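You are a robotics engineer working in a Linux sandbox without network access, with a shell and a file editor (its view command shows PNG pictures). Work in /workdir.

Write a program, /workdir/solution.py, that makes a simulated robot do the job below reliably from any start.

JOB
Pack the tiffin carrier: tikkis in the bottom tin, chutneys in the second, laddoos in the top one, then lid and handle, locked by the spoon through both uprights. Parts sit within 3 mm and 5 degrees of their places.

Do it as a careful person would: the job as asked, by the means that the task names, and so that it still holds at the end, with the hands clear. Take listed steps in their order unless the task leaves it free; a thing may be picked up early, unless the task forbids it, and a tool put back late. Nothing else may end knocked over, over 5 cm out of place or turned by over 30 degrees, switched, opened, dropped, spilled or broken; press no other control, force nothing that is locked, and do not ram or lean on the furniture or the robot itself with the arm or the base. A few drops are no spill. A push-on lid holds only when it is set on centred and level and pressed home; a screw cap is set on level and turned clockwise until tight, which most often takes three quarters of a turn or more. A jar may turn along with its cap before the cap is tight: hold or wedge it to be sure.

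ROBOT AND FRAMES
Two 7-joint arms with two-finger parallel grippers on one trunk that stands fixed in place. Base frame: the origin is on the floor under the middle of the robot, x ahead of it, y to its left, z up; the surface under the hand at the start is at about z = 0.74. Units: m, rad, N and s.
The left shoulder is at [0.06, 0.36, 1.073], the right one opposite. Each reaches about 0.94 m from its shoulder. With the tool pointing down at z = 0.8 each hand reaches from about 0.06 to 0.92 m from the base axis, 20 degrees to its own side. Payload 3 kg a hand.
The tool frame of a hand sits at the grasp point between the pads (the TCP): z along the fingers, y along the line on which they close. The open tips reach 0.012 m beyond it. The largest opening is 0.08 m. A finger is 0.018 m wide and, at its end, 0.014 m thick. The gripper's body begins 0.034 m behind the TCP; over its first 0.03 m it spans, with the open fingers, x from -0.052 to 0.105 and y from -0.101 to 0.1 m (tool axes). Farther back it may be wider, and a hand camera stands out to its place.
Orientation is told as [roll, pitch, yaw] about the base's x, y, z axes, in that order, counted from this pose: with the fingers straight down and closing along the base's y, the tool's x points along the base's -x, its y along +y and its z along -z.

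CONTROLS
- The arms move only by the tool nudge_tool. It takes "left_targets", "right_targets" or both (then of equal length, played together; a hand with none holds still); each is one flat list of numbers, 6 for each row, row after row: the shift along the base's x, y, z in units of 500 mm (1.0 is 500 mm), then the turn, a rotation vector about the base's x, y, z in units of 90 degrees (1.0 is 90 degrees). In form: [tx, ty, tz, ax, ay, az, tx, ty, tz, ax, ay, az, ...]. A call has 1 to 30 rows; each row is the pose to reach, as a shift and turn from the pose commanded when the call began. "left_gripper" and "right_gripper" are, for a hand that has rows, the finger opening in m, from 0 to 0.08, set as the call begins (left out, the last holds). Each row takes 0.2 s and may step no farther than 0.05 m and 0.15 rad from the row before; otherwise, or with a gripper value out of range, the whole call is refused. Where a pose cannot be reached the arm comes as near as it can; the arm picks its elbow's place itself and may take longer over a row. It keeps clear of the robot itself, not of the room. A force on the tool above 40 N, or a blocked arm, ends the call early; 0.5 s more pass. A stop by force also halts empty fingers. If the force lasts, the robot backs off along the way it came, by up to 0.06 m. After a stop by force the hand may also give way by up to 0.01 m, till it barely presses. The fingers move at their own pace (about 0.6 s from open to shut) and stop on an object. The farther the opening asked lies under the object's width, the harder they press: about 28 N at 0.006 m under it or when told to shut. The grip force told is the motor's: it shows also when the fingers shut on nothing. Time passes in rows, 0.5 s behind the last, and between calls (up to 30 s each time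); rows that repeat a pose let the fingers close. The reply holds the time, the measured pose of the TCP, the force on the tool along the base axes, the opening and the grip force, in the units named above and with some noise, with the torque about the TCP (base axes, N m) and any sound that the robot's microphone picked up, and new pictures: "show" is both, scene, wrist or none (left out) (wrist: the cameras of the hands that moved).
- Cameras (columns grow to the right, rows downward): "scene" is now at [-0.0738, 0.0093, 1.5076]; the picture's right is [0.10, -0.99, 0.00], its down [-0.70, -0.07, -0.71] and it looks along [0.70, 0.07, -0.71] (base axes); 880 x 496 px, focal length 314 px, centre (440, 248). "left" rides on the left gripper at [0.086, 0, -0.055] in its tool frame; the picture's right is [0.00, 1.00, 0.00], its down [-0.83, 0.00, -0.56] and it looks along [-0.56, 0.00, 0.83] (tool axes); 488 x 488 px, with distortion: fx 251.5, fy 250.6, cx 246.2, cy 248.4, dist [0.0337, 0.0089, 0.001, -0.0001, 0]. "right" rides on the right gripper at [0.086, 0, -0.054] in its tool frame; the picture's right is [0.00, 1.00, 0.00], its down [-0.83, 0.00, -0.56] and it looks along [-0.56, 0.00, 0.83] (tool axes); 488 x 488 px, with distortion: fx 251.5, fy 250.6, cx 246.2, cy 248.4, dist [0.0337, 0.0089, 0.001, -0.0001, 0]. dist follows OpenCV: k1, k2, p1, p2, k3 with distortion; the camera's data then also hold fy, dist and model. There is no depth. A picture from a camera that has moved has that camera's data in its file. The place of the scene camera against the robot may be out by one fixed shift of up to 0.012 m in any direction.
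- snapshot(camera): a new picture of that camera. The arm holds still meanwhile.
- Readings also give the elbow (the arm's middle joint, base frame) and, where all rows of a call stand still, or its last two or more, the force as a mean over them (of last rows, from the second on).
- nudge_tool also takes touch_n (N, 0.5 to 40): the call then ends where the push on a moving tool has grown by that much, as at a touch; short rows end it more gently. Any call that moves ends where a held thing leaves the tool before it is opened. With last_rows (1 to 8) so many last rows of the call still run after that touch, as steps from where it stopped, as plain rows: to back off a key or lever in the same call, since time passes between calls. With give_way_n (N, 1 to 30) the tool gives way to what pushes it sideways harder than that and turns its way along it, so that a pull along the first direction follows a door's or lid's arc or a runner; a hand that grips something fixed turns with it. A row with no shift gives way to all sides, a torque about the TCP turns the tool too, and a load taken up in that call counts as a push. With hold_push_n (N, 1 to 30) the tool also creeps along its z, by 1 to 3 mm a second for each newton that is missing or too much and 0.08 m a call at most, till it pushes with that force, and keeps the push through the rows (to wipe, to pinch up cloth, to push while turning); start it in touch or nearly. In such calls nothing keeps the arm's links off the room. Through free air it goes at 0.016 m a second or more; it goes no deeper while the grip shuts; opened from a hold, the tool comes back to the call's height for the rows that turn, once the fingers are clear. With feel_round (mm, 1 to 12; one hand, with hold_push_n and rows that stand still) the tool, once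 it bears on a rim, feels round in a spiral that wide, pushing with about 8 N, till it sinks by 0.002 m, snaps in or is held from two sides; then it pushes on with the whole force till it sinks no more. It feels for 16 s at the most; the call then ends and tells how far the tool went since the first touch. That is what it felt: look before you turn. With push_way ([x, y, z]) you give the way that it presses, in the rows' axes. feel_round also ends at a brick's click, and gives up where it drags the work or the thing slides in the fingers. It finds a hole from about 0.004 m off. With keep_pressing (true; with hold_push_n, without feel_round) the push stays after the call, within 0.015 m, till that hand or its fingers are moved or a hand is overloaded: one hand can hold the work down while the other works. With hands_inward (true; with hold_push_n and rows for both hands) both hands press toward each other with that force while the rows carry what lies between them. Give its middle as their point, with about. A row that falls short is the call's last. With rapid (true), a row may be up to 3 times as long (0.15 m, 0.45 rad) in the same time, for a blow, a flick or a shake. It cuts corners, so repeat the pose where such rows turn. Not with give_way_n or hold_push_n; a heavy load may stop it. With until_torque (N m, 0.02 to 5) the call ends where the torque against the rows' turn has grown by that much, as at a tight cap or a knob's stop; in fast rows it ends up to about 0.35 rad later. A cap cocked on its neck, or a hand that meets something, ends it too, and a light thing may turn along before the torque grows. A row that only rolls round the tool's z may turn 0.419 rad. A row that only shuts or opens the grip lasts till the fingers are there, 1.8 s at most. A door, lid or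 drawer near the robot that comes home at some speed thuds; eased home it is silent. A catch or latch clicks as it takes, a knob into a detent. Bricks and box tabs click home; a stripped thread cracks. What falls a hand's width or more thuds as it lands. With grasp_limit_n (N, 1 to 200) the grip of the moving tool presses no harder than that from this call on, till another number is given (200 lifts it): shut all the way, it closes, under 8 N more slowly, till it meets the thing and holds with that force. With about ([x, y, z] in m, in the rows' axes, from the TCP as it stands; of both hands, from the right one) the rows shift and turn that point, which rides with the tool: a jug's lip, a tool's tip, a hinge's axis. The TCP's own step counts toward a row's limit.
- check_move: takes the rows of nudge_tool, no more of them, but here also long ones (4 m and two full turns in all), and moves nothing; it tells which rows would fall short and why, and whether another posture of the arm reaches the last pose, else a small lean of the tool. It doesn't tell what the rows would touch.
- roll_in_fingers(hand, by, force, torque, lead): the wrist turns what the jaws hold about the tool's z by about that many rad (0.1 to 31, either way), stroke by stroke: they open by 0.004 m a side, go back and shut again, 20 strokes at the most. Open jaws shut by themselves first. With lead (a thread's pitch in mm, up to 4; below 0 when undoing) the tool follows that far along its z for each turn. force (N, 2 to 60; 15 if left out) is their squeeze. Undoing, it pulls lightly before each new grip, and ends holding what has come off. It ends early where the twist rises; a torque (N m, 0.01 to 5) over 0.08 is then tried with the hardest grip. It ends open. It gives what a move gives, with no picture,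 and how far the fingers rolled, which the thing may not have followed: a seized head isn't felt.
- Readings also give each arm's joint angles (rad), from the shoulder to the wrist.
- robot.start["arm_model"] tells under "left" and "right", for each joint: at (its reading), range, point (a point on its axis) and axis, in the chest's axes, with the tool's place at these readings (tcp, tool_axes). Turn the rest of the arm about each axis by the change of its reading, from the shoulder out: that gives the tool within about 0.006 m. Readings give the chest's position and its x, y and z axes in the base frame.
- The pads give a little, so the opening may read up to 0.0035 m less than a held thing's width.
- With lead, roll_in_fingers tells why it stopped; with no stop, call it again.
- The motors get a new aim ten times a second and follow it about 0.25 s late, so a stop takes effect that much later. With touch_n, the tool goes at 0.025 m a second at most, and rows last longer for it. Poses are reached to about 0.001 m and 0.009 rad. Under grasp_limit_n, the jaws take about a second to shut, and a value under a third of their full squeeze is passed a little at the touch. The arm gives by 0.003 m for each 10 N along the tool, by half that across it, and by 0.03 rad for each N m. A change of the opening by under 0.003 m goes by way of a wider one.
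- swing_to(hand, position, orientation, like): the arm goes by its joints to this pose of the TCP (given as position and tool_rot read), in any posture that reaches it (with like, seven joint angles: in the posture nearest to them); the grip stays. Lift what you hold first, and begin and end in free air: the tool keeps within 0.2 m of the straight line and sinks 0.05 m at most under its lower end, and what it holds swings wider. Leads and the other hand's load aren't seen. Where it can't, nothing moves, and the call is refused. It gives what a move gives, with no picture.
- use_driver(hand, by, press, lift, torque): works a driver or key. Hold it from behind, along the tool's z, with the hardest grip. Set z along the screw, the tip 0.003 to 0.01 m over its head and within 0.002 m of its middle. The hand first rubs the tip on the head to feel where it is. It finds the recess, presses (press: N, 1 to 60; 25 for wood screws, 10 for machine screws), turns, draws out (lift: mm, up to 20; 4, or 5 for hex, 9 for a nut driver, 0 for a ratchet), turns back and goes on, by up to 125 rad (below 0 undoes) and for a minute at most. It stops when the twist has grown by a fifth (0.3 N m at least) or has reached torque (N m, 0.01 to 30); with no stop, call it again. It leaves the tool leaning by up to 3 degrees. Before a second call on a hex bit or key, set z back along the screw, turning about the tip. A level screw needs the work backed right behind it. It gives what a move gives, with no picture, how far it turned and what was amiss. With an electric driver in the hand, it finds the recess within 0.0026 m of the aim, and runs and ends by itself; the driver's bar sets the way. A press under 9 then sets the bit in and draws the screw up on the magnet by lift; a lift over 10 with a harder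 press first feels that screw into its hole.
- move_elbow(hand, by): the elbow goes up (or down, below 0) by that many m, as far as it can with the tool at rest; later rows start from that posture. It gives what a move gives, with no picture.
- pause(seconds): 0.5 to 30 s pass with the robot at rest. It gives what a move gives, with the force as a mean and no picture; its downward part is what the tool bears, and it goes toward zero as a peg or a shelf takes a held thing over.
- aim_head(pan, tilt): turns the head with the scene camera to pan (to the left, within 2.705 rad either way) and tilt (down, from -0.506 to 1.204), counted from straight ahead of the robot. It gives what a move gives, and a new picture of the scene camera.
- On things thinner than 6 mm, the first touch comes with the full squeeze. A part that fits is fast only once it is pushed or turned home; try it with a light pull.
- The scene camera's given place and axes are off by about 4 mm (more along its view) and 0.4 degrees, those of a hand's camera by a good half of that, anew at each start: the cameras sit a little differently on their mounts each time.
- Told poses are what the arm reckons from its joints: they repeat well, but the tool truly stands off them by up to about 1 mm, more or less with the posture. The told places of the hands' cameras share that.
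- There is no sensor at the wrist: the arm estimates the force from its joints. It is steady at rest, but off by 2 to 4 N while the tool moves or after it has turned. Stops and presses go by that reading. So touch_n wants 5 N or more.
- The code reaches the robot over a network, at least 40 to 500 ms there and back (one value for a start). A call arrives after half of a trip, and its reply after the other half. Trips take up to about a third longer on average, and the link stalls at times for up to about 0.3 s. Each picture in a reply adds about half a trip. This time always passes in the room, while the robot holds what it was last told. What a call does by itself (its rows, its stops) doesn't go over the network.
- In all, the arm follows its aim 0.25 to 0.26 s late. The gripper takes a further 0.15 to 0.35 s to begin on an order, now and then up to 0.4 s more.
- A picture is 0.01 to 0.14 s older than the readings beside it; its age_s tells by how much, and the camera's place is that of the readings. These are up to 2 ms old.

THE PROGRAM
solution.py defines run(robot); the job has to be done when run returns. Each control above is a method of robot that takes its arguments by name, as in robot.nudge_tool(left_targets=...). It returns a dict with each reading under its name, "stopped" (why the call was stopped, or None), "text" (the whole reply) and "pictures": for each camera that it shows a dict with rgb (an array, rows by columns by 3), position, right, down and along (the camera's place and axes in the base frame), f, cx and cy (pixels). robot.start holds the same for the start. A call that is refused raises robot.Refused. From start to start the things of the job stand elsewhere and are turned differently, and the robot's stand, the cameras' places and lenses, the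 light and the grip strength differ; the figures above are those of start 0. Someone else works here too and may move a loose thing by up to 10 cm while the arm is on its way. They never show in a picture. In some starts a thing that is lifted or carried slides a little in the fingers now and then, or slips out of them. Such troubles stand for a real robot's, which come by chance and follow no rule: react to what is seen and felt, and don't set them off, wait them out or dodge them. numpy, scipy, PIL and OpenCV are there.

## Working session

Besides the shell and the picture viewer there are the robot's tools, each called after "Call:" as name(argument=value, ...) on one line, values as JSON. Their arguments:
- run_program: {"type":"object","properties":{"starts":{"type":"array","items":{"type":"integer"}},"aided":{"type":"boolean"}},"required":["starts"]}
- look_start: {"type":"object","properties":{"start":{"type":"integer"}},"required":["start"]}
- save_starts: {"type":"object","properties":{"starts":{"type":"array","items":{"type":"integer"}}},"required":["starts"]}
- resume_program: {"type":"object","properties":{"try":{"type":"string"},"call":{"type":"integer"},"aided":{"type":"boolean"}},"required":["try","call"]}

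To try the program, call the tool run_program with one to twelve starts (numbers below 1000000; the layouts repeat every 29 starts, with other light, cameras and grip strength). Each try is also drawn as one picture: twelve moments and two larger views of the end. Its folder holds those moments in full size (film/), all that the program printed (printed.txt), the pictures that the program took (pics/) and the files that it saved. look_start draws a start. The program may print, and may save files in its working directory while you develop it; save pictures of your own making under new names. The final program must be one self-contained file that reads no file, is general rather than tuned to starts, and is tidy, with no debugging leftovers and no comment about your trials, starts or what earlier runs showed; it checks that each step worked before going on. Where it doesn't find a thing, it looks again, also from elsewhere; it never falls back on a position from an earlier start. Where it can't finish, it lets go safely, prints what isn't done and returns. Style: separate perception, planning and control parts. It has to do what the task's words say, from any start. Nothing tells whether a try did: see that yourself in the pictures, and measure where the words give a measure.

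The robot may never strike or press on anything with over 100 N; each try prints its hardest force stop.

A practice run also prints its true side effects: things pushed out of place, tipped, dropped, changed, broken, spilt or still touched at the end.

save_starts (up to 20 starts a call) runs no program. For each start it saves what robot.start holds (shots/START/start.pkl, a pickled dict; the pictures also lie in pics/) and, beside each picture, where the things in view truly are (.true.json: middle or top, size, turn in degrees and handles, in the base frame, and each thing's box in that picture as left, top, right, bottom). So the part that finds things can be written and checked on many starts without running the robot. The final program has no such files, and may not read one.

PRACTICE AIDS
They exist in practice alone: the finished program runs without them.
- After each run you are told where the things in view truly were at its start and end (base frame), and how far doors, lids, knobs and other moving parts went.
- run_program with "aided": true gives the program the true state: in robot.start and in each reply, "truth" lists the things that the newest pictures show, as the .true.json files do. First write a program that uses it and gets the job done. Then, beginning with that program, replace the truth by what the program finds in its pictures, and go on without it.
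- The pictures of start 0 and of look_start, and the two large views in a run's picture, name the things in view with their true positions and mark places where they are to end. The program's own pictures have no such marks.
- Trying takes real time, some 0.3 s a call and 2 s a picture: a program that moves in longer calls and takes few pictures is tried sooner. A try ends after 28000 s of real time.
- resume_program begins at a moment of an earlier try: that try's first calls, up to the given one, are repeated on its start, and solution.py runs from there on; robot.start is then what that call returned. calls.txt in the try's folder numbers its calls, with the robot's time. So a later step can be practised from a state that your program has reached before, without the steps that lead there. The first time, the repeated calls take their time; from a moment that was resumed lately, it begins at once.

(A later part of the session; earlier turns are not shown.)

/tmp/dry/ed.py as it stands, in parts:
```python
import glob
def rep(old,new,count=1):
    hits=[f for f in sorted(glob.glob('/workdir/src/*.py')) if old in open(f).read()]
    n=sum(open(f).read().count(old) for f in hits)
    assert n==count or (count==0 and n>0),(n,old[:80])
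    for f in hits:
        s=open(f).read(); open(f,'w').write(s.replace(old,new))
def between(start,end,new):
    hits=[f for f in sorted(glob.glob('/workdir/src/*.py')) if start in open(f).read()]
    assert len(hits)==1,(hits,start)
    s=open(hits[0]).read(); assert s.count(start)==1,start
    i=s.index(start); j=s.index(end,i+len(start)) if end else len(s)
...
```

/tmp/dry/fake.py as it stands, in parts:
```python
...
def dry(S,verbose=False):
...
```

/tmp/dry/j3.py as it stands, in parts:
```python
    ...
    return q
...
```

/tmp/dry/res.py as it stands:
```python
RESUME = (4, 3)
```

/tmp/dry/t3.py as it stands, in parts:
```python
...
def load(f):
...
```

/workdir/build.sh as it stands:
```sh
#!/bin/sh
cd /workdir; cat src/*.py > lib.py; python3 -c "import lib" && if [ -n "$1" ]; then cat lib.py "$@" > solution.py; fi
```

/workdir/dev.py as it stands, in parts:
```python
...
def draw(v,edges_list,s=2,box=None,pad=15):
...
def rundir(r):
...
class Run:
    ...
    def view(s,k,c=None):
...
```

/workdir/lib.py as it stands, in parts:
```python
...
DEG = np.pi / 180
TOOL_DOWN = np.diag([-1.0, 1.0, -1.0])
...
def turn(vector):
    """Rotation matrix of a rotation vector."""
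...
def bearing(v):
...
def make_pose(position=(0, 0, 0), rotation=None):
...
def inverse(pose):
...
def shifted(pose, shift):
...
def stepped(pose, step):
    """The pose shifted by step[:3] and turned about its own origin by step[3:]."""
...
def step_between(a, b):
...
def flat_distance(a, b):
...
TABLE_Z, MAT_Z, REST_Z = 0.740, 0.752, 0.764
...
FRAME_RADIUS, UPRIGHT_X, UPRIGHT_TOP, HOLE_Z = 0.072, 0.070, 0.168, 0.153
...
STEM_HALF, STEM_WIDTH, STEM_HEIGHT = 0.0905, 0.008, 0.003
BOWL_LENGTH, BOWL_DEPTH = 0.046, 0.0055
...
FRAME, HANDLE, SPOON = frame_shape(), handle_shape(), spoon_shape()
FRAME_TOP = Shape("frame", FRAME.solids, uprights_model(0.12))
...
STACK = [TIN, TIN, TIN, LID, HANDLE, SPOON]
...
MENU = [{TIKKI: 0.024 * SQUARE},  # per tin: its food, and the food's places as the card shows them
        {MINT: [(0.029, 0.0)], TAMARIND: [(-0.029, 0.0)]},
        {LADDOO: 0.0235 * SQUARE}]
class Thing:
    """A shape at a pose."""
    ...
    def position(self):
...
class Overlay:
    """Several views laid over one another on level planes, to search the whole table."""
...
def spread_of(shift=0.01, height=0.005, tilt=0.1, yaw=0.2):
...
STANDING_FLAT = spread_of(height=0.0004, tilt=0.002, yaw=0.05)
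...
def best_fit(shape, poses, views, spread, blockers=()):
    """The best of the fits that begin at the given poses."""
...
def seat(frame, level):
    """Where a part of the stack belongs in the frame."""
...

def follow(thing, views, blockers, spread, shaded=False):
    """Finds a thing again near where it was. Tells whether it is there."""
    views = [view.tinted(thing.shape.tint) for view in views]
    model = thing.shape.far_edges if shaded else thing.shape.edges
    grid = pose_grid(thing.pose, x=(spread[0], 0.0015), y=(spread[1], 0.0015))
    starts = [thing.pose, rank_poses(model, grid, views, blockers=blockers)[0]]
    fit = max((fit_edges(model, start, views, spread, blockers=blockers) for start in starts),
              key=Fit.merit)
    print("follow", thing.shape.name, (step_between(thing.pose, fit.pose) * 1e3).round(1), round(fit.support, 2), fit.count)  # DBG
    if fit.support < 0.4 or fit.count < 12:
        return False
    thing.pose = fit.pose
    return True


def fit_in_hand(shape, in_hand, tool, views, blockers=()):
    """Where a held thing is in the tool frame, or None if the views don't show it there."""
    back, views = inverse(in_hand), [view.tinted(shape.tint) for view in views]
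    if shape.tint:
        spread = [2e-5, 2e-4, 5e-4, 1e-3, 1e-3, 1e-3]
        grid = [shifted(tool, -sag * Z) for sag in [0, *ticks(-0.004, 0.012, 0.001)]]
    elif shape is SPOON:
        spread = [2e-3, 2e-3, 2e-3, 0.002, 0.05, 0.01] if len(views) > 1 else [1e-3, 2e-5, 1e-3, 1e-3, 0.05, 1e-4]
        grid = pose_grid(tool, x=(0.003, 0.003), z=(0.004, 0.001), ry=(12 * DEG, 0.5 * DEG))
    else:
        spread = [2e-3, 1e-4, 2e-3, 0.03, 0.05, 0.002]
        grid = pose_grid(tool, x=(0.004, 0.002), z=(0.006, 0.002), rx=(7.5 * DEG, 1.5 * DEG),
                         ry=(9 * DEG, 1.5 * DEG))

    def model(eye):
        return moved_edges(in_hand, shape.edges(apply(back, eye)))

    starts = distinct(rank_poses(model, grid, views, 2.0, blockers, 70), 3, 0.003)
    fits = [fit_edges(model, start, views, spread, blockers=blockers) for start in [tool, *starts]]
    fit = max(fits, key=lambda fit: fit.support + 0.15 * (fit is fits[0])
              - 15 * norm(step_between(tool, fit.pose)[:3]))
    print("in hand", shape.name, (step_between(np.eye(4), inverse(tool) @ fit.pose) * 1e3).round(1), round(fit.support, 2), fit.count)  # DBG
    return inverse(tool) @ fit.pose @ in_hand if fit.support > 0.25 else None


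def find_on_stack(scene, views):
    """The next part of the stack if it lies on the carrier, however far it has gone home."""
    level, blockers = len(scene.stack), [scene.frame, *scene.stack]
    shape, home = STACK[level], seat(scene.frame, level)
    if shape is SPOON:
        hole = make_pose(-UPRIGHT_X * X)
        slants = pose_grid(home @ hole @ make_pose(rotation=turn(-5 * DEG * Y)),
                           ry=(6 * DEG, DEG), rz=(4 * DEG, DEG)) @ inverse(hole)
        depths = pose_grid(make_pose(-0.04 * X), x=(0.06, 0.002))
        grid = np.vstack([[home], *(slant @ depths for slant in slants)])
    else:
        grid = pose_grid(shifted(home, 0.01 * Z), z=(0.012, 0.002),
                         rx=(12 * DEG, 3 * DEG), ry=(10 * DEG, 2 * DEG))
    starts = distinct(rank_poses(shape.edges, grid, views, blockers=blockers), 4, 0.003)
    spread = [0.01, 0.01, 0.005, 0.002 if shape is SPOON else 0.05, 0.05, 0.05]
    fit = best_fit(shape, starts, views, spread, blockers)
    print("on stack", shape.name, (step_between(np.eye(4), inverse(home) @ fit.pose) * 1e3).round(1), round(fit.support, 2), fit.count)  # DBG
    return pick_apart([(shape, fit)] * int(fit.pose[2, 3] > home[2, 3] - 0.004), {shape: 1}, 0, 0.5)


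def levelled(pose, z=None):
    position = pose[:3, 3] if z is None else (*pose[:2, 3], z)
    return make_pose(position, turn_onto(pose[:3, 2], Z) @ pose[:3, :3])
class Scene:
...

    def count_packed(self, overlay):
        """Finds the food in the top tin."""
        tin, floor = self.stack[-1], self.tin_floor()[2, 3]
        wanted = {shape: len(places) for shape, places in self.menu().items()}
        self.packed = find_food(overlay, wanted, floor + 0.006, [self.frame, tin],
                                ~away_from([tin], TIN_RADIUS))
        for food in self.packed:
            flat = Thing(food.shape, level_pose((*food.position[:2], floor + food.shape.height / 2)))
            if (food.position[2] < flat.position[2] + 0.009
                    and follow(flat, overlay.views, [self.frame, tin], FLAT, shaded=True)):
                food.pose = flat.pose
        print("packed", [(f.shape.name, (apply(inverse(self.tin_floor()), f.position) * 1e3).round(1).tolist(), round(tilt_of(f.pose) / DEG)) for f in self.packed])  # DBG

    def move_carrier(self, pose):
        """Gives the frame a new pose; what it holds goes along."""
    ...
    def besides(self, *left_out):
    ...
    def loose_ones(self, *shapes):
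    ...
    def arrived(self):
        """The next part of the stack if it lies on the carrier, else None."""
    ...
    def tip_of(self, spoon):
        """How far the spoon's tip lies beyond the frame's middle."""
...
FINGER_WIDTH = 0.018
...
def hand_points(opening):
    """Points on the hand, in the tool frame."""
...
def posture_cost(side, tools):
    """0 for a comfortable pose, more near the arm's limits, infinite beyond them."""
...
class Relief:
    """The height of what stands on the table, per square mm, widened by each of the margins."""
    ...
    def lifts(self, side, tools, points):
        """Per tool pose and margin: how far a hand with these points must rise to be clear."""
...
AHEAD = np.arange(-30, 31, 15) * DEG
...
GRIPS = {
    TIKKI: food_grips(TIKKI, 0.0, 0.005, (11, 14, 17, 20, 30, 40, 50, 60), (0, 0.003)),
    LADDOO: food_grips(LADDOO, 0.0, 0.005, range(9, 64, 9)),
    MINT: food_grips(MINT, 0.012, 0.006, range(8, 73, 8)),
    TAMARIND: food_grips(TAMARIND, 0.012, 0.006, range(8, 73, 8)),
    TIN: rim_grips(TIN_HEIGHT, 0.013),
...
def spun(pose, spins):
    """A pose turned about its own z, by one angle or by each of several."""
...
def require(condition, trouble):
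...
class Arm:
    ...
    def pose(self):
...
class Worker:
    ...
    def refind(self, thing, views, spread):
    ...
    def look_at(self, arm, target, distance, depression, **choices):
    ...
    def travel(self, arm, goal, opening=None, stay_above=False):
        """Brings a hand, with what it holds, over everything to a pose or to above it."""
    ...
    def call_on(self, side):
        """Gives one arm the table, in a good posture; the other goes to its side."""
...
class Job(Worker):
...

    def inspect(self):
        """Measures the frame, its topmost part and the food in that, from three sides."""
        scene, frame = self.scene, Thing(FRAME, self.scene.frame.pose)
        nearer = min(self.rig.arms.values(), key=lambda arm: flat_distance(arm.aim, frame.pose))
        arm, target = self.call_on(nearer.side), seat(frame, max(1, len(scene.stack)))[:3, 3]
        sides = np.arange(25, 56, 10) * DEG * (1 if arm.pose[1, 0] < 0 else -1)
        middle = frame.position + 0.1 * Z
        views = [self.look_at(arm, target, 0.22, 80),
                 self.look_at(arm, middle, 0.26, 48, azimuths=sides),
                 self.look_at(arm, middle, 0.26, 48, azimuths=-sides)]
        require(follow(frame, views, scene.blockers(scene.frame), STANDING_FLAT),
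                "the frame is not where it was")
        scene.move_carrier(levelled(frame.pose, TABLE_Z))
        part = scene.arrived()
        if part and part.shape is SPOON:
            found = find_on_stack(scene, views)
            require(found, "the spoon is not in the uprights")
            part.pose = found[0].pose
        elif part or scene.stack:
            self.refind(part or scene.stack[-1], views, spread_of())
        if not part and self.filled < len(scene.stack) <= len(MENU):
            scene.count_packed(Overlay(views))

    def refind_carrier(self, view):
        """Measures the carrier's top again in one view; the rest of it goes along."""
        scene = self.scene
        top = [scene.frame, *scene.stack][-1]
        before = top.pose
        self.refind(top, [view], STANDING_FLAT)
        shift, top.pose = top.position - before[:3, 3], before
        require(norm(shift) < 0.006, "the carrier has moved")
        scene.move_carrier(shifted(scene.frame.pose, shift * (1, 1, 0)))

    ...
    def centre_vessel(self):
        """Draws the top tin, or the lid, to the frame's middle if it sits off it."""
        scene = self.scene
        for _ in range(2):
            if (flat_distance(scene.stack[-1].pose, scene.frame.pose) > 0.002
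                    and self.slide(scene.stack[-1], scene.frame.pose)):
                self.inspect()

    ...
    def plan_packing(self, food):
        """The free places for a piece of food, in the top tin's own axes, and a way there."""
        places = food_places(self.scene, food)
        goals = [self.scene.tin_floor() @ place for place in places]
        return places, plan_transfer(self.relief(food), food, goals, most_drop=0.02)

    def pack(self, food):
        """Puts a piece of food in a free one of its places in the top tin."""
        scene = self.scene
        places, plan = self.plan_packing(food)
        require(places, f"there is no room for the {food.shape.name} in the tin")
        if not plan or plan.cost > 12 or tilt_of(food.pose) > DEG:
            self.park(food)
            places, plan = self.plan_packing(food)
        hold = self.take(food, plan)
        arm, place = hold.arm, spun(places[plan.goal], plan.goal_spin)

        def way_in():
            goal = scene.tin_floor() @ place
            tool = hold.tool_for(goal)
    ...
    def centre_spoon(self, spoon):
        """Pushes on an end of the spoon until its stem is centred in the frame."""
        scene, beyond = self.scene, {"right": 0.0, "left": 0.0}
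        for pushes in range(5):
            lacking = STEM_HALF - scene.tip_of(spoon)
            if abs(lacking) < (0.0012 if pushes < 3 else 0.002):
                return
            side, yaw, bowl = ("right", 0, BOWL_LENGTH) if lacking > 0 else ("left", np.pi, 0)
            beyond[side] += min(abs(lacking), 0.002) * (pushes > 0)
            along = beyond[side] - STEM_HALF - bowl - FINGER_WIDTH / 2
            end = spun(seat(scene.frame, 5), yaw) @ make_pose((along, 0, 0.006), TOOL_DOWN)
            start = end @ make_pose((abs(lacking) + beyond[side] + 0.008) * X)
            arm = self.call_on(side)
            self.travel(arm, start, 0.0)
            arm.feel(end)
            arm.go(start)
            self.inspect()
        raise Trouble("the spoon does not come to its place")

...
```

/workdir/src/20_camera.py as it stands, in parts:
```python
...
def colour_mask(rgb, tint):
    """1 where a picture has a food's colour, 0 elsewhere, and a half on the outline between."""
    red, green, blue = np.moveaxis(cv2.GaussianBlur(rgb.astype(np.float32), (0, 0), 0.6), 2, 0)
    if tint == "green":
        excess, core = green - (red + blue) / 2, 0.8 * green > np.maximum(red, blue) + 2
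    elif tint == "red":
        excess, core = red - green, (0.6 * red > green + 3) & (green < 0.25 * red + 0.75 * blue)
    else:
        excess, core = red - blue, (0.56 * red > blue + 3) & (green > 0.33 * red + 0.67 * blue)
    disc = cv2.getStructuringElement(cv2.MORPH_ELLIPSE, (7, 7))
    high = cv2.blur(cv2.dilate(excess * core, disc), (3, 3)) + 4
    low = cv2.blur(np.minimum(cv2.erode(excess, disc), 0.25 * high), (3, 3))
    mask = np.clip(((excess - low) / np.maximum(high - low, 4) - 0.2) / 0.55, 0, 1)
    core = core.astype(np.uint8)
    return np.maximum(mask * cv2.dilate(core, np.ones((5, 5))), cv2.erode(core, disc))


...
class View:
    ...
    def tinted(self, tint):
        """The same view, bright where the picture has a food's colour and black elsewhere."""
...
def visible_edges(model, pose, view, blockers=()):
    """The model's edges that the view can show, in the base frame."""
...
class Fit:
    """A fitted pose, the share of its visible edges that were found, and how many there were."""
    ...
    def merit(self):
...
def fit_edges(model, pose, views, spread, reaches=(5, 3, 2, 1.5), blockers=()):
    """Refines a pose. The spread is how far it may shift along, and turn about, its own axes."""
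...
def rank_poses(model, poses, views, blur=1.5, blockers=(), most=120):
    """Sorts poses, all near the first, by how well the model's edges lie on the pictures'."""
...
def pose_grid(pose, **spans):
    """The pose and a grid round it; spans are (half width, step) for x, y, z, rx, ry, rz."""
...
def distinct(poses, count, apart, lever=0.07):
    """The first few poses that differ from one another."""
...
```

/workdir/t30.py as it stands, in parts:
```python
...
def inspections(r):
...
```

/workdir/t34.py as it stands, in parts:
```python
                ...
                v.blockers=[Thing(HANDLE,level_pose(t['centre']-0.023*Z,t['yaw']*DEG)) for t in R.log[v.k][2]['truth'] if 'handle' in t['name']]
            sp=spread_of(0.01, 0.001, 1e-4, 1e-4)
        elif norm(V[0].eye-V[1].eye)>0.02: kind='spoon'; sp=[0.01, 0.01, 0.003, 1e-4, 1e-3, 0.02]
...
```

View /workdir/v/a.png

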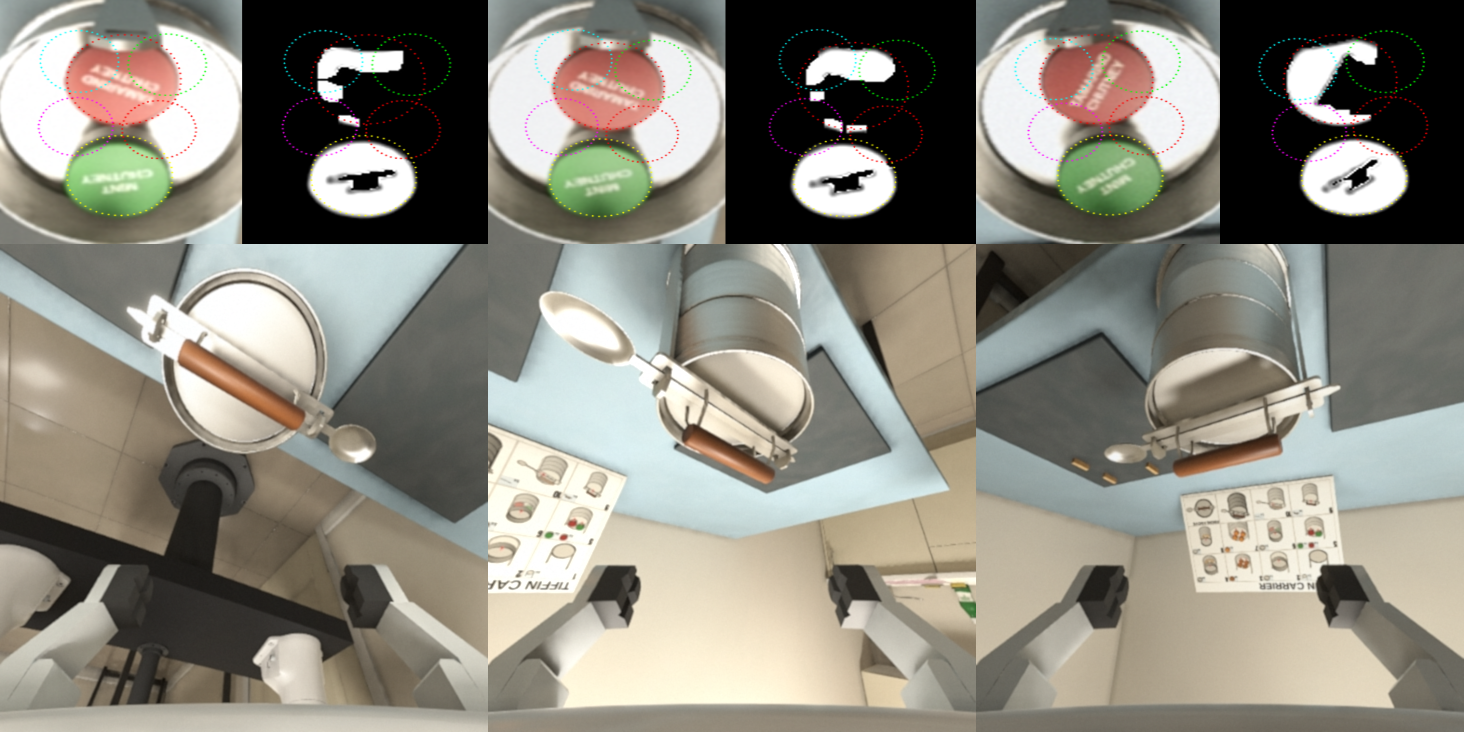

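```bash
cd /workdir && cat > e3.py <<'EOF'
from ed import *
between('''    if tint == "green":''','''    disc = cv2''','''    if tint == "green":
        excess = green - (red + blue) / 2
        core = green - np.maximum(red, blue) > np.minimum(0.2 * green + 2, 30)
    elif tint == "red":
        excess = red - green
        core = (excess > np.minimum(0.4 * red + 3, 52)) & (green < 0.25 * red + 0.75 * blue)
    else:
        excess = red - blue
        core = (excess > 0.44 * red + 3) & (green > 0.33 * red + 0.67 * blue)
''')
between('def follow(thing, views, blockers, spread, shaded=False):','def fit_in_hand','''def follow(thing, views, blockers, spread, shaded=False):
    """Finds a thing again near where it was. Tells whether it is there."""
    shape, faint = thing.shape, thing.shape is FRAME_TOP
    views, model = [view.tinted(shape.tint) for view in views], shape.far_edges if shaded else shape.edges
    grid = pose_grid(thing.pose, x=(spread[0], 0.0015), y=(spread[1], 0.0015),
                     rz=(spread[5] * (shape.name == "frame"), 0.015))
    starts = distinct(rank_poses(model, grid, views, blockers=blockers), 3 if faint else 1, 0.002)
    fit = max((fit_edges(model, start, views, spread, blockers=blockers)
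               for start in [thing.pose, *starts]), key=Fit.merit)
    print("follow", thing.shape.name, (step_between(thing.pose, fit.pose) * 1e3).round(1), round(fit.support, 2), fit.count)  # DBG
    if fit.support < (0.28 if faint else 0.4) or fit.count < 12:
        return False
    thing.pose = fit.pose
    return True


''')
rep('''spread_of(0.01, 0.001, 1e-4, 1e-4)''','''spread_of(0.006, 0.001, 1e-4, 1e-4)''')
rep('''        scene, frame = self.scene, Thing(FRAME, self.scene.frame.pose)
''','''        scene = self.scene
        frame = Thing(FRAME_TOP if scene.stack else FRAME, scene.frame.pose)
''')
rep('''self.look_at(arm, target, 0.22, 80),''','''self.look_at(arm, target, 0.22, 80, azimuths=AHEAD),''')
rep('''flat_distance(scene.stack[-1].pose, scene.frame.pose) > 0.002
''','''flat_distance(scene.stack[-1].pose, scene.frame.pose) > 0.0024
''')
between('def find_on_stack(scene, views):','    print("on stack"','''def find_on_stack(scene, views):
    """The next part of the stack if it lies on the carrier, however far it has gone home."""
    level, blockers = len(scene.stack), [scene.frame, *scene.stack]
    shape, home = STACK[level], seat(scene.frame, level)

    def best_of(grid, spread):
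        starts = distinct(rank_poses(shape.edges, grid, views, blockers=blockers), 3, 0.003)
        return best_fit(shape, starts, views, spread, blockers)

    if shape is SPOON:
        hole = make_pose(-UPRIGHT_X * X)
        slants = pose_grid(home @ hole @ make_pose(rotation=turn(-5 * DEG * Y)),
                           ry=(6 * DEG, DEG), rz=(4 * DEG, DEG)) @ inverse(hole)
        depths = pose_grid(make_pose(-0.05 * X), x=(0.05, 0.002))
        fit = max(best_of(pose_grid(home, x=(0.02, 0.001), y=(0.003, 0.0015)),
                          [0.01, 0.001, 0.001, 0.002, 0.002, 0.002]),
                  best_of(np.vstack([slant @ depths for slant in slants]),
                          [0.01, 0.01, 0.005, 0.002, 0.05, 0.05]), key=Fit.merit)
    else:
        fit = best_of(pose_grid(shifted(home, 0.01 * Z), z=(0.012, 0.002), rx=(12 * DEG, 3 * DEG),
                                ry=(10 * DEG, 2 * DEG)), spread_of(tilt=0.05, yaw=0.05))
''')
between('''        scene, beyond = self.scene, {"right"''','''            arm = self.call_on(side)
            self.travel(arm, start, 0.0)''','''        scene, beyond, last = self.scene, 0.0, None
        for pushes in range(6):
            lacking = STEM_HALF - scene.tip_of(spoon)
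            if abs(lacking) < (0.0018 if pushes < 3 else 0.0025):
                return
            side, yaw, bowl = ("right", 0, BOWL_LENGTH) if lacking > 0 else ("left", np.pi, 0)
            beyond = beyond + min(abs(lacking), 0.002) if side == last else -0.0007
            along, last = beyond - STEM_HALF - bowl - FINGER_WIDTH / 2, side
            end = spun(seat(scene.frame, 5), yaw) @ make_pose((along, 0, 0.006), TOOL_DOWN)
            start = end @ make_pose((abs(lacking) + beyond + 0.008) * X)
''')
EOF
python3 e3.py && ./build.sh && cat > t36.py <<'EOF'
from t30 import *
for r in sys.argv[1:]:
    out=[]
    txt=open(rundir(r)+'/printed.txt').read()
    for k,V,S in inspections(r):
        if f'[{k}] on stack spoon' not in txt: continue
        f=Thing(FRAME_TOP,S.frame.pose); ok=follow(f,V,S.stack,STANDING_FLAT); S.move_carrier(levelled(f.pose,TABLE_Z))
        t0=time.time(); sp=find_on_stack(S,V)
        print(r,k,V[0].side,ok,sp and ((step_between(np.eye(4),inverse(seat(S.frame,5))@sp[0].pose)*1e3).round(1),round(sp[0].fit.support,2)),round(time.time()-t0,1))
EOF
python3 t36.py 20/2 20/13 20/10 20/11
```

```text
20/2 484 right True (array([-14.8,  -0.5,   0.9,  -0.2, -20.8,  15.7]), np.float64(0.58)) 1.2
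20/2 494 right True (array([ 0.5, -0. , -0.4, -0.8,  1.1, 22.1]), np.float64(0.6)) 1.3
20/2 505 left True (array([-1.6,  0.5,  0.2, -0.2,  1.6, 11.4]), np.float64(0.65)) 1.2
20/2 517 right True (array([ 1. ,  0.8, -0.1,  1.2, -1.2, 17.3]), np.float64(0.59)) 1.5
20/2 542 left True (array([ 1.6,  0.8,  0.2,  0.1,  3.1, 14.4]), np.float64(0.64)) 1.4
20/2 551 left True (array([ 0.6,  0.7,  0.2, -0.2,  2.3, 14.5]), np.float64(0.66)) 1.2
20/13 415 right True (array([-14. ,   0.1,   0.6,   0.3, -11.9,  13.8]), np.float64(0.69)) 1.5
20/13 424 right True (array([ 1.3,  0. , -0.1,  0.4,  2.9,  7.7]), np.float64(0.69)) 0.9
20/13 434 left True (array([-1. ,  0.6,  1.1,  1.1, -8.6, 17. ]), np.float64(0.67)) 1.4
20/13 445 right True (array([ 3.7, -0.4, -0.1, -1.1,  2.5, -0.9]), np.float64(0.66)) 1.2
20/13 456 left True (array([-3.6, -1. , -1.2,  1.5,  8.4,  1.1]), np.float64(0.68)) 1.5
20/13 467 right True (array([ 6.1, -5.2, -0.2,  0.1,  2.4,  3.8]), np.float64(0.56)) 1.2
20/13 491 right True (array([ 5.1, -0.2, -0.4,  0.3, -0.1, -1.2]), np.float64(0.68)) 1.2
20/13 501 left True (array([-0.1,  0.6,  1. ,  0.6, -5.3,  8.8]), np.float64(0.63)) 1.5
20/10 436 right True (array([-13.6,  -0.9,  -0.2,  -0. ,  -5.3,  -1.2]), np.float64(0.66)) 1.3
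20/10 446 right True (array([ 0.7, -0.8, -1.8,  0.5,  5.3,  7.7]), np.float64(0.69)) 1.2
20/11 465 right True (array([-12.9,   0.1,   0.2,   0.3,  -6.3,  -6.6]), np.float64(0.64)) 1.5
20/11 474 right True (array([ 0.7, -0.3, -0.2,  2. ,  0.1, 12.5]), np.float64(0.63)) 1.3
```

```bash
cd /workdir && python3 - <<'EOF'
from ed import *
rep('blockers=blockers), 3, 0.003)\n        return best_fit','blockers=blockers), 5, 0.003)\n        return best_fit')
rep('most_drop=0.02)','most_drop=0.032)')
rep('plan.cost > 12 or tilt','plan.cost > 13 or tilt')
EOF
./build.sh; python3 t36.py 20/13 & cat > t37.py <<'EOF'
from fake import *
S=load('scenes/28.pkl'); print(dry(S))
for t in S.things: print(t.shape.name,t.position.round(3),round(bearing(t.pose[:3,0])/DEG))
sp=S.loose_ones(SPOON)[0]; rel=Relief(S.besides(sp)); goal=seat(S.frame,5)@make_pose(-0.03*X)
for g in GRIPS[SPOON]:
    for P in (sp.pose,goal):
        T=(P@g.tool)[None]; print(T[0,:3,3],posture_cost('right',T),rel.lifts('right',T,hand_points(g.opening)).round(4),rel.lanes['right'])
EOF
python3 t37.py; wait
```

```text
20/13 415 right True (array([-14. ,   0.1,   0.6,   0.3, -11.9,  13.8]), np.float64(0.69)) 2.1
20/13 424 right True (array([ 1.3,  0. , -0.1,  0.4,  2.9,  7.7]), np.float64(0.69)) 1.6
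20/13 434 left True (array([-1. ,  0.6,  1.1,  1.1, -8.6, 17. ]), np.float64(0.67)) 1.6
20/13 445 right True (array([ 3.7, -0.4, -0.1, -1.1,  2.5, -0.9]), np.float64(0.66)) 1.8
20/13 456 left True (array([-3.6, -1. , -1.2,  1.5,  8.4,  1.1]), np.float64(0.68)) 1.6
20/13 467 right True (array([ 6.1, -5.2, -0.2,  0. ,  2.4,  3.7]), np.float64(0.56)) 1.7
20/13 491 right True (array([ 5.1, -0.2, -0.4,  0.3, -0.1, -1.2]), np.float64(0.68)) 1.3
20/13 501 left True (array([-0.1,  0.6,  1. ,  0.6, -5.3,  8.8]), np.float64(0.63)) 1.2
254 calls 49s frame [0.604 0.128] left ['spoon'] short [] lim [1.66 0.4  1.79 0.45 2.09 0.28 0.47] sw 23 elbow -0.39 wrist -0.48 wall -0.71 swings 9
   tin l c0.1 l0 | tikk r c11.5 l11 d11 | tikk r c11.6 l11 d11 | tikk l c12.2 l11 d11 | tikk l c12.3 l11 d11 | tin l c0.1 l0 | mint r c5.3 l16 d8 | tama r c3.6 l32 | tama l c5.6 l16 d8 | tin l c0.1 l0 | ladd r c1.6 l18 | ladd r c3.1 l18 | ladd l c3.7 l18 | ladd l c4.0 l18 | lid l c0.1 l0 | hand r c0.1 l0 | spoo r c1.6 l8 | Trouble: no hand can bring the spoon to its place | spoo r c0.1 l0 | Trouble: no hand can bring the spoon to its place
frame [0.604 0.128 0.74 ] -104
tin [0.604 0.128 0.742] -92
tin [0.604 0.128 0.784] -92
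tin [0.604 0.128 0.826] -86
lid [0.604 0.128 0.868] -50
handle [0.604 0.128 0.887] 76
spoon [ 0.767 -0.148  0.763] 91
mat [0.762 0.391 0.74 ] -1
mat [ 0.729 -0.163  0.74 ] 1
card [0.993 0.131 0.74 ] 7
[ 0.7684 -0.2261  0.7727] [0.07] [[-0.0071 -0.0071 -0.0071 -0.0071 -0.0071 -0.0071  0.004 ]] (np.float64(-0.5130969724396438), np.float64(0.4409856072580707))
[0.6302 0.2333 0.8955] [inf] [[-0.0293 -0.0293 -0.0293 -0.0293 -0.0293 -0.0062  0.0072]] (np.float64(-0.5130969724396438), np.float64(0.4409856072580707))
[ 0.7684 -0.2271  0.7726] [0.0701] [[-0.0058 -0.0058 -0.0058 -0.0058 -0.0058 -0.0058  0.001 ]] (np.float64(-0.5130969724396438), np.float64(0.4409856072580707))
[0.6305 0.2343 0.8954] [inf] [[-0.0406 -0.0406 -0.0406 -0.0394 -0.0394 -0.0383  0.0054]] (np.float64(-0.5130969724396438), np.float64(0.4409856072580707))
[ 0.7684 -0.2274  0.7718] [0.0701] [[-0.0038 -0.0038 -0.0038 -0.0038 -0.0038 -0.0038 -0.0013]] (np.float64(-0.5130969724396438), np.float64(0.4409856072580707))
[0.6306 0.2345 0.8945] [inf] [[-0.1264 -0.1264 -0.1264 -0.0681 -0.0659 -0.0496  0.0051]] (np.float64(-0.5130969724396438), np.float64(0.4409856072580707))
```

```bash
cd /workdir && cat > t38.py <<'EOF'
from t30 import *
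for k,V,S in inspections('20/13'):
    if k!=467: continue
    P=S.frame.pose
    f=Thing(FRAME_TOP,S.frame.pose); ok=follow(f,V,S.stack,STANDING_FLAT); S.move_carrier(levelled(f.pose,TABLE_Z))
    print(step_between(P,f.pose)*1e3)
    sp=find_on_stack(S,V)[0]; B=[S.frame,*S.stack]
    f2=fit_edges(SPOON.edges,P@make_pose((0.005,0,0.15)),V,[0.01, 0.001, 0.001, 0.002, 0.002, 0.002],blockers=B); print(f2.support,f2.count,sp.fit.support,sp.fit.count)
    g=rank_poses(SPOON.edges,pose_grid(seat(S.frame,5), x=(0.02, 0.001), y=(0.003, 0.0015)),V,blockers=B)
    print([(inverse(seat(S.frame,5))@p)[:2,3].round(4) for p in distinct(g,5,.003)])
    cv2.imwrite('v/a.png',grid([draw(v,[visible_edges(SPOON.edges,sp.pose,v,B),visible_edges(FRAME_TOP.edges,f.pose,v,B[1:])],2,(0,0,488,300)) for v in V],2))
EOF
python3 t38.py
```

```text
[ -2.2711  -0.3439  -0.0149  -0.4002  -0.2494 -43.2779]
0.6328333657358075 589 0.5586030375888864 561
[array([ 0.005, -0.003]), array([ 0.001, -0.003]), array([ 0.009, -0.003]), array([-0.003, -0.003]), array([-0.006, -0.003])]
```

```bash
cd /workdir && cat > e4.py <<'EOF'
from ed import *
rep('''               for start in [thing.pose, *starts]), key=Fit.merit)
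    print("follow"''','''               for start in [thing.pose, *starts]),
              key=lambda fit: fit.merit() - 20 * faint * flat_distance(fit.pose, thing.pose))
    print("follow"''')
between('''    def inspect(self):''','''    def refind_carrier''','''    def inspect(self):
        """Measures the frame, its topmost part and the food in that, from three sides."""
        scene, frame, part = self.scene, self.scene.frame, self.scene.arrived()
        nearer = min(self.rig.arms.values(), key=lambda arm: flat_distance(arm.aim, frame.pose))
        arm, target = self.call_on(nearer.side), seat(frame, max(1, len(scene.stack)))[:3, 3]
        sides = np.arange(25, 56, 10) * DEG * (1 if arm.pose[1, 0] < 0 else -1)
        views = [self.look_at(arm, frame.position + 0.1 * Z, 0.26, 48, azimuths=sides),
                 self.look_at(arm, target, 0.22, 80, azimuths=AHEAD),
                 self.look_at(arm, frame.position + 0.1 * Z, 0.26, 48, azimuths=-sides)]
        top = part if part and part.shape is not SPOON else [frame, *scene.stack][-1]
        if top is frame:
            self.refind(frame, views, STANDING_FLAT)
            frame.pose = levelled(frame.pose, TABLE_Z)
            return
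        self.refind(top, views, spread_of())
        require(scene.find_uprights(views, top), "the frame is not where it was")
        if part and part.shape is SPOON:
            found = find_on_stack(scene, views)
            require(found, "the spoon is not in the uprights")
            part.pose = found[0].pose
        if not part and self.filled < len(scene.stack) <= len(MENU):
            scene.count_packed(Overlay(views))

''')
rep('''    def count_packed(self, overlay):''','''    def find_uprights(self, views, top):
        """Measures the frame beside its topmost part, just measured. Tells whether it is there."""
        tips, top_pose = Thing(FRAME_TOP, self.frame.pose.copy()), top.pose
        if flat_distance(tips.pose, top_pose) < 0.008:
            tips.pose[:2, 3] = top_pose[:2, 3]
        if found := follow(tips, views, self.blockers(self.frame), STANDING_FLAT):
            self.move_carrier(levelled(tips.pose, TABLE_Z))
            top.pose = top_pose
        return found

    def count_packed(self, overlay):''')
EOF
python3 e4.py && ./build.sh rec.py res.py && cat > t36.py <<'EOF'
from t30 import *
for r in sys.argv[1:]:
    out=[]; E=[]
    txt=open(rundir(r)+'/printed.txt').read()
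    for k,V,S in inspections(r):
        if not S.stack: continue
        P=S.frame.pose; top=S.stack[-1]; T=top.position.copy(); rng=np.random.default_rng(k)
        S.frame.pose=stepped(P,np.r_[rng.uniform(-3,3,2)*1e-3,0,0,0,rng.uniform(-.04,.04)])
        ok=follow(top,V,S.blockers(top),spread_of()) and S.find_uprights(V,top)
        e=step_between(P,S.frame.pose); E.append(np.r_[(e[:3]-(top.position-T))[:2],e[5]]*1e3)
        if not ok: print('fail',k)
        if f'[{k}] on stack spoon' not in txt: continue
        sp=find_on_stack(S,V); out.append(f"{k} {sp and (step_between(np.eye(4),inverse(seat(S.frame,5))@sp[0].pose)*1e3).round(1)[[0,1,2,5]]}")
    print(r,np.min(E,0).round(1),np.max(E,0).round(1),*out)
EOF
python3 t36.py 20/2 20/13 & python3 t36.py 20/10 20/11; wait; python3 fake.py 8 | cut -c1-500
```

```text
20/10 [-0.3  0.3 -6.1] [1.6 1.1 7.5] 436 [-13.7  -0.9   0.    1.3] 446 [ 1.  -1.  -1.1  3.8]
20/11 [-0.3 -1.3 -8.9] [ 1.6  0.6 18. ] 465 [-12.9  -0.1   0.2  -5.7] 474 [ 0.6 -0.2 -1.2 15. ]
20/2 [-1.4 -0.8 -9.5] [0.8 0.7 3.3] 484 [-14.8  -0.8   0.6  12.9] 494 [ 0.6  0.3 -1.5 25.3] 505 [-1.5  0.4 -0.1  9.9] 517 [ 1.1  1.1 -0.1 12. ] 542 [ 1.6  0.8  0.2 14.5] 551 [ 0.6  0.7  0.2 14.5]
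20/13 [ -1.4  -1.  -16.3] [ 1.4  1.  17.9] 415 [-14.    0.1   0.7  14.2] 424 [ 1.4  0.1 -0.1  6.2] 434 [-1.1 -0.6 -0.8  6.8] 445 [ 3.8 -0.4 -0.2 -2.9] 456 [-3.6  0.5  0.9 14.5] 467 [ 5.4 -0.4 -0.7 -7. ] 491 [ 5.1 -0.2 -0.4 -1.7] 501 [-0.1  0.6  0.9  8.8]
8 276 calls 41s frame [0.64  0.204] left [] short [] lim [1.79 0.42 1.76 0.32 1.4  0.56 0.45] sw 29 elbow -0.37 wrist -0.38 wall -0.61 swings 12
   fram r c0.6 l0 | tin l c0.1 l0 | tikk r c0.1 l0 | tikk l c8.7 l11 d6 | tikk l c7.8 l20 d5 | tikk l c12.6 l11 d12 | tikk l c10.7 l17 d14 | tin l c0.1 l0 | mint l c5.2 l16 d7 | tama l c11.2 l16 d7 | tin l c0.1 l0 | ladd r c3.5 l27 | ladd l c3.4 l27 | ladd l c4.3 l18 d2 | ladd l c5.8 l18 d9 | lid l c0.0 l0 | hand r c1.2 l15 | spoo r c1.9 l8 | spoo r c0.3 l0
```

Call:
run_program(starts=[0,1,3,4,5,6,7,8], aided=true)

```text
start 0: the program ran to its end; ended at 1080 s after 438 calls; force stops 0; side effects: none; picture: runs/021_start0/film.png
truly, at the start (base frame, m): tiffin frame middle [0.842, 0.015, 0.824], turned -8.0 degrees; tiffin tin middle [0.632, 0.208, 0.776], turned -90.0 degrees; tiffin tin middle [0.624, 0.426, 0.776], turned 149.0 degrees; tiffin tin middle [0.797, 0.208, 0.776], turned -90.0 degrees; shallow tiffin lid middle [0.838, 0.402, 0.761], turned 169.0 degrees; fried tikki middle [0.585, -0.031, 0.748], turned 8.0 degrees; laddoo middle [0.645, -0.052, 0.756], turned 9.0 degrees; fried tikki middle [0.589, -0.213, 0.76], turned -132.0 degrees; laddoo middle [0.66, -0.252, 0.768], turned -83.0 degrees; fried tikki middle [0.596, -0.337, 0.76], turned 17.0 degrees; laddoo middle [0.669, -0.328, 0.768], turned -83.0 degrees; fried tikki middle [0.605, -0.412, 0.76], turned 67.0 degrees; laddoo middle [0.667, -0.386, 0.768], turned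 32.0 degrees; mint chutney middle [0.757, -0.131, 0.768], turned -138.0 degrees; tamarind chutney middle [0.844, -0.157, 0.768], turned -77.0 degrees; carrying handle middle [0.751, -0.325, 0.787], turned -83.0 degrees
truly, at the end (base frame, m): tiffin frame middle [0.61, 0.044, 0.824], turned -90.0 degrees; tiffin tin middle [0.61, 0.044, 0.851], turned -90.0 degrees; tiffin tin middle [0.61, 0.044, 0.767], turned 70.0 degrees; tiffin tin middle [0.61, 0.043, 0.809], turned -142.0 degrees; shallow tiffin lid middle [0.609, 0.045, 0.878], turned 168.0 degrees; carrying handle middle [0.61, 0.045, 0.91], turned -91.0 degrees; locking spoon middle [0.609, 0.021, 0.889], turned -90.0 degrees; tin board middle [0.715, 0.29, 0.746], turned -90.0 degrees; food board middle [0.711, -0.285, 0.752], turned -83.0 degrees
0.7  -0.1 -17.1  15.5] 0.66 588
[428] seated? spoon [-13.1   0.6   0.7] 1.0
[437] follow handle [-0.2 -0.1  0.  -3.2 -2.5 -2.6] 0.56 919
[437] follow frame [ 0.3 -1.2 -0.4  1.1 -0.2 14.9] 0.46 329
[437] on stack spoon [ 1.1  1.2 -0.4  1.   1.4 -0.3] 0.63 605
[438] The carrier is packed and locked.

start 1: the program ran to its end; ended at 1108 s after 470 calls; force stops 0; side effects: none; picture: runs/021_start1/film.png
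truly, at the start (base frame, m): tiffin frame middle [0.627, 0.173, 0.824], turned -86.0 degrees; tiffin tin middle [0.626, 0.357, 0.776], turned -92.0 degrees; tiffin tin middle [0.622, 0.608, 0.774], turned -79.0 degrees; tiffin tin middle [0.791, 0.352, 0.776], turned -92.0 degrees; shallow tiffin lid middle [0.853, 0.55, 0.761], turned -145.0 degrees; fried tikki middle [0.557, -0.014, 0.757], turned 164.0 degrees; laddoo middle [0.657, -0.014, 0.768], turned 97.0 degrees; fried tikki middle [0.604, -0.087, 0.76], turned -39.0 degrees; laddoo middle [0.675, -0.108, 0.768], turned 166.0 degrees; fried tikki middle [0.604, -0.163, 0.76], turned 11.0 degrees; laddoo middle [0.677, -0.162, 0.768], turned -89.0 degrees; fried tikki middle [0.605, -0.239, 0.76], turned 61.0 degrees; laddoo middle [0.678, -0.238, 0.768], turned -89.0 degrees; mint chutney middle [0.768, -0.013, 0.768], turned -96.0 degrees; tamarind chutney middle [0.879, 0.122, 0.756], turned 137.0 degrees; carrying handle middle [0.759, -0.168, 0.787], turned -89.0 degrees
truly, at the end (base frame, m): tiffin frame middle [0.613, 0.128, 0.824], turned -90.0 degrees; tiffin tin middle [0.613, 0.128, 0.851], turned -134.0 degrees; tiffin tin middle [0.614, 0.129, 0.767], turned -176.0 degrees; tiffin tin middle [0.614, 0.129, 0.809], turned -164.0 degrees; shallow tiffin lid middle [0.613, 0.128, 0.878], turned -125.0 degrees; carrying handle middle [0.614, 0.129, 0.91], turned -90.0 degrees; locking spoon middle [0.614, 0.105, 0.889], turned -90.0 degrees; food board middle [0.724, -0.123, 0.752], turned -89.0 degrees
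1.2   0.2 -16.3   1.2] 0.68 600
[460] seated? spoon [-12.6  -1.    1.2] 0.9
[469] follow handle [ 0.   0.  -0.2 -1.1 -0.7 -1.1] 0.66 910
[469] follow frame [-1.1 -0.5 -0.  -0.6 -0.  -5.3] 0.44 331
[469] on stack spoon [ 0.6 -1.3 -0.3  0.1  3.2  3.1] 0.67 579
[470] The carrier is packed and locked.

start 3: the simulator could not run this start; take another

start 4: the simulator could not run this start; take another

start 5: the program ran to its end; ended at 1054 s after 438 calls; force stops 0; side effects: none; picture: runs/021_start5/film.png
truly, at the start (base frame, m): tiffin frame middle [0.791, 0.052, 0.824], turned -82.0 degrees; tiffin tin middle [0.638, 0.246, 0.776], turned -86.0 degrees; tiffin tin middle [0.641, 0.479, 0.776], turned 13.0 degrees; tiffin tin middle [0.802, 0.259, 0.776], turned -86.0 degrees; shallow tiffin lid middle [0.824, 0.429, 0.761], turned -152.0 degrees; fried tikki middle [0.609, -0.022, 0.748], turned -66.0 degrees; laddoo middle [0.652, -0.095, 0.768], turned -178.0 degrees; fried tikki middle [0.596, -0.173, 0.76], turned -45.0 degrees; laddoo middle [0.669, -0.179, 0.768], turned -95.0 degrees; fried tikki middle [0.59, -0.248, 0.76], turned 5.0 degrees; laddoo middle [0.662, -0.254, 0.768], turned -95.0 degrees; fried tikki middle [0.583, -0.324, 0.76], turned 55.0 degrees; laddoo middle [0.656, -0.33, 0.768], turned -95.0 degrees; mint chutney middle [0.755, -0.096, 0.768], turned -95.0 degrees; tamarind chutney middle [0.859, -0.114, 0.768], turned -128.0 degrees; carrying handle middle [0.743, -0.268, 0.787], turned -95.0 degrees
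truly, at the end (base frame, m): tiffin frame middle [0.597, 0.082, 0.824], turned -90.0 degrees; tiffin tin middle [0.597, 0.081, 0.851], turned -81.0 degrees; tiffin tin middle [0.597, 0.083, 0.767], turned -71.0 degrees; tiffin tin middle [0.597, 0.082, 0.809], turned -139.0 degrees; shallow tiffin lid middle [0.597, 0.082, 0.878], turned -166.0 degrees; carrying handle middle [0.598, 0.083, 0.91], turned -90.0 degrees; locking spoon middle [0.597, 0.059, 0.889], turned -89.0 degrees; food board middle [0.712, -0.22, 0.752], turned -95.0 degrees; tin board middle [0.714, 0.335, 0.746], turned -86.0 degrees
0.3  -4.2  -4.1] 0.67 590
[428] seated? spoon [-13.9   0.   -0.7] 0.2
[437] follow handle [ 0.  -0.2  0.4 -3.2 -4.3 -1. ] 0.58 917
[437] follow frame [-0.5 -1.1 -0.2  1.1 -0.1  8.8] 0.42 336
[437] on stack spoon [  1.   -0.6  -3.1   2.6  26.7 -16.5] 0.66 426
[438] The carrier is packed and locked.

start 6: the program ran to its end; ended at 907 s after 414 calls; force stops 0; side effects: none; picture: runs/021_start6/film.png
truly, at the start (base frame, m): tiffin frame middle [0.821, 0.054, 0.824], turned -110.0 degrees; tiffin tin middle [0.621, 0.249, 0.776], turned -87.0 degrees; tiffin tin middle [0.605, 0.488, 0.776], turned -11.0 degrees; tiffin tin middle [0.786, 0.259, 0.776], turned -87.0 degrees; shallow tiffin lid middle [0.807, 0.489, 0.761], turned -45.0 degrees; fried tikki middle [0.532, -0.108, 0.754], turned -38.0 degrees; laddoo middle [0.612, -0.09, 0.768], turned 81.0 degrees; fried tikki middle [0.592, -0.205, 0.76], turned -37.0 degrees; laddoo middle [0.665, -0.201, 0.768], turned -87.0 degrees; fried tikki middle [0.597, -0.281, 0.76], turned 13.0 degrees; laddoo middle [0.67, -0.277, 0.768], turned -87.0 degrees; fried tikki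 middle [0.55, -0.389, 0.755], turned 75.0 degrees; laddoo middle [0.674, -0.353, 0.768], turned -87.0 degrees; mint chutney middle [0.739, -0.107, 0.768], turned -87.0 degrees; tamarind chutney middle [0.821, -0.102, 0.768], turned -87.0 degrees; carrying handle middle [0.752, -0.279, 0.787], turned -87.0 degrees
truly, at the end (base frame, m): tiffin frame middle [0.635, 0.038, 0.824], turned -90.0 degrees; tiffin tin middle [0.635, 0.039, 0.851], turned -129.0 degrees; tiffin tin middle [0.637, 0.039, 0.767], turned -93.0 degrees; tiffin tin middle [0.636, 0.039, 0.809], turned -152.0 degrees; shallow tiffin lid middle [0.635, 0.04, 0.878], turned -69.0 degrees; carrying handle middle [0.635, 0.039, 0.91], turned -90.0 degrees; locking spoon middle [0.636, 0.015, 0.889], turned -90.0 degrees; food board middle [0.714, -0.236, 0.752], turned -87.0 degrees; tin board middle [0.699, 0.336, 0.746], turned -87.0 degrees
0.1   0.8  -7.4  -2.9] 0.65 586
[404] seated? spoon [-13.5  -0.2  -0.1] 0.4
[413] follow handle [ 0.3 -0.   0.4 -1.2 -6.3  3.4] 0.59 913
[413] follow frame [-0.3 -0.9 -0.4  1.1 -0.2  0.2] 0.42 333
[413] on stack spoon [ 1.   0.1  0.3  0.1 -0.5 -2.3] 0.63 607
[414] The carrier is packed and locked.

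start 7: the simulator could not run this start; take another

start 8: the simulator could not run this start; take another
```

```bash
cd /workdir; cat > tb.sh <<'EOF'
#!/bin/sh
n=$(printf %03d $1)
for d in /workdir/runs/${n}_start${2:-*}; do printf "%s: " $(basename $d); grep -E "Trouble|slide|Not done|Traceback" $d/printed.txt | sed -E 's/ chutney//; s/Trouble: //; s/  */ /g' | cut -c1-110 | tr '\n' '|'; echo; done
EOF
chmod +x tb.sh; ./tb.sh 21
```

```text
021_start0: [118] the tikki is not where it was|
021_start1: [67] the right arm was stopped in row 20 (right hand): the held thing left the tool; the commanded pose is now|[340] the lid is not in the fingers|
021_start3: 
021_start4: 
021_start5: [128] the left arm was stopped in row 5 (left hand): the held thing left the tool; the commanded pose is now t|
021_start6: 
021_start7: 
021_start8: 
```

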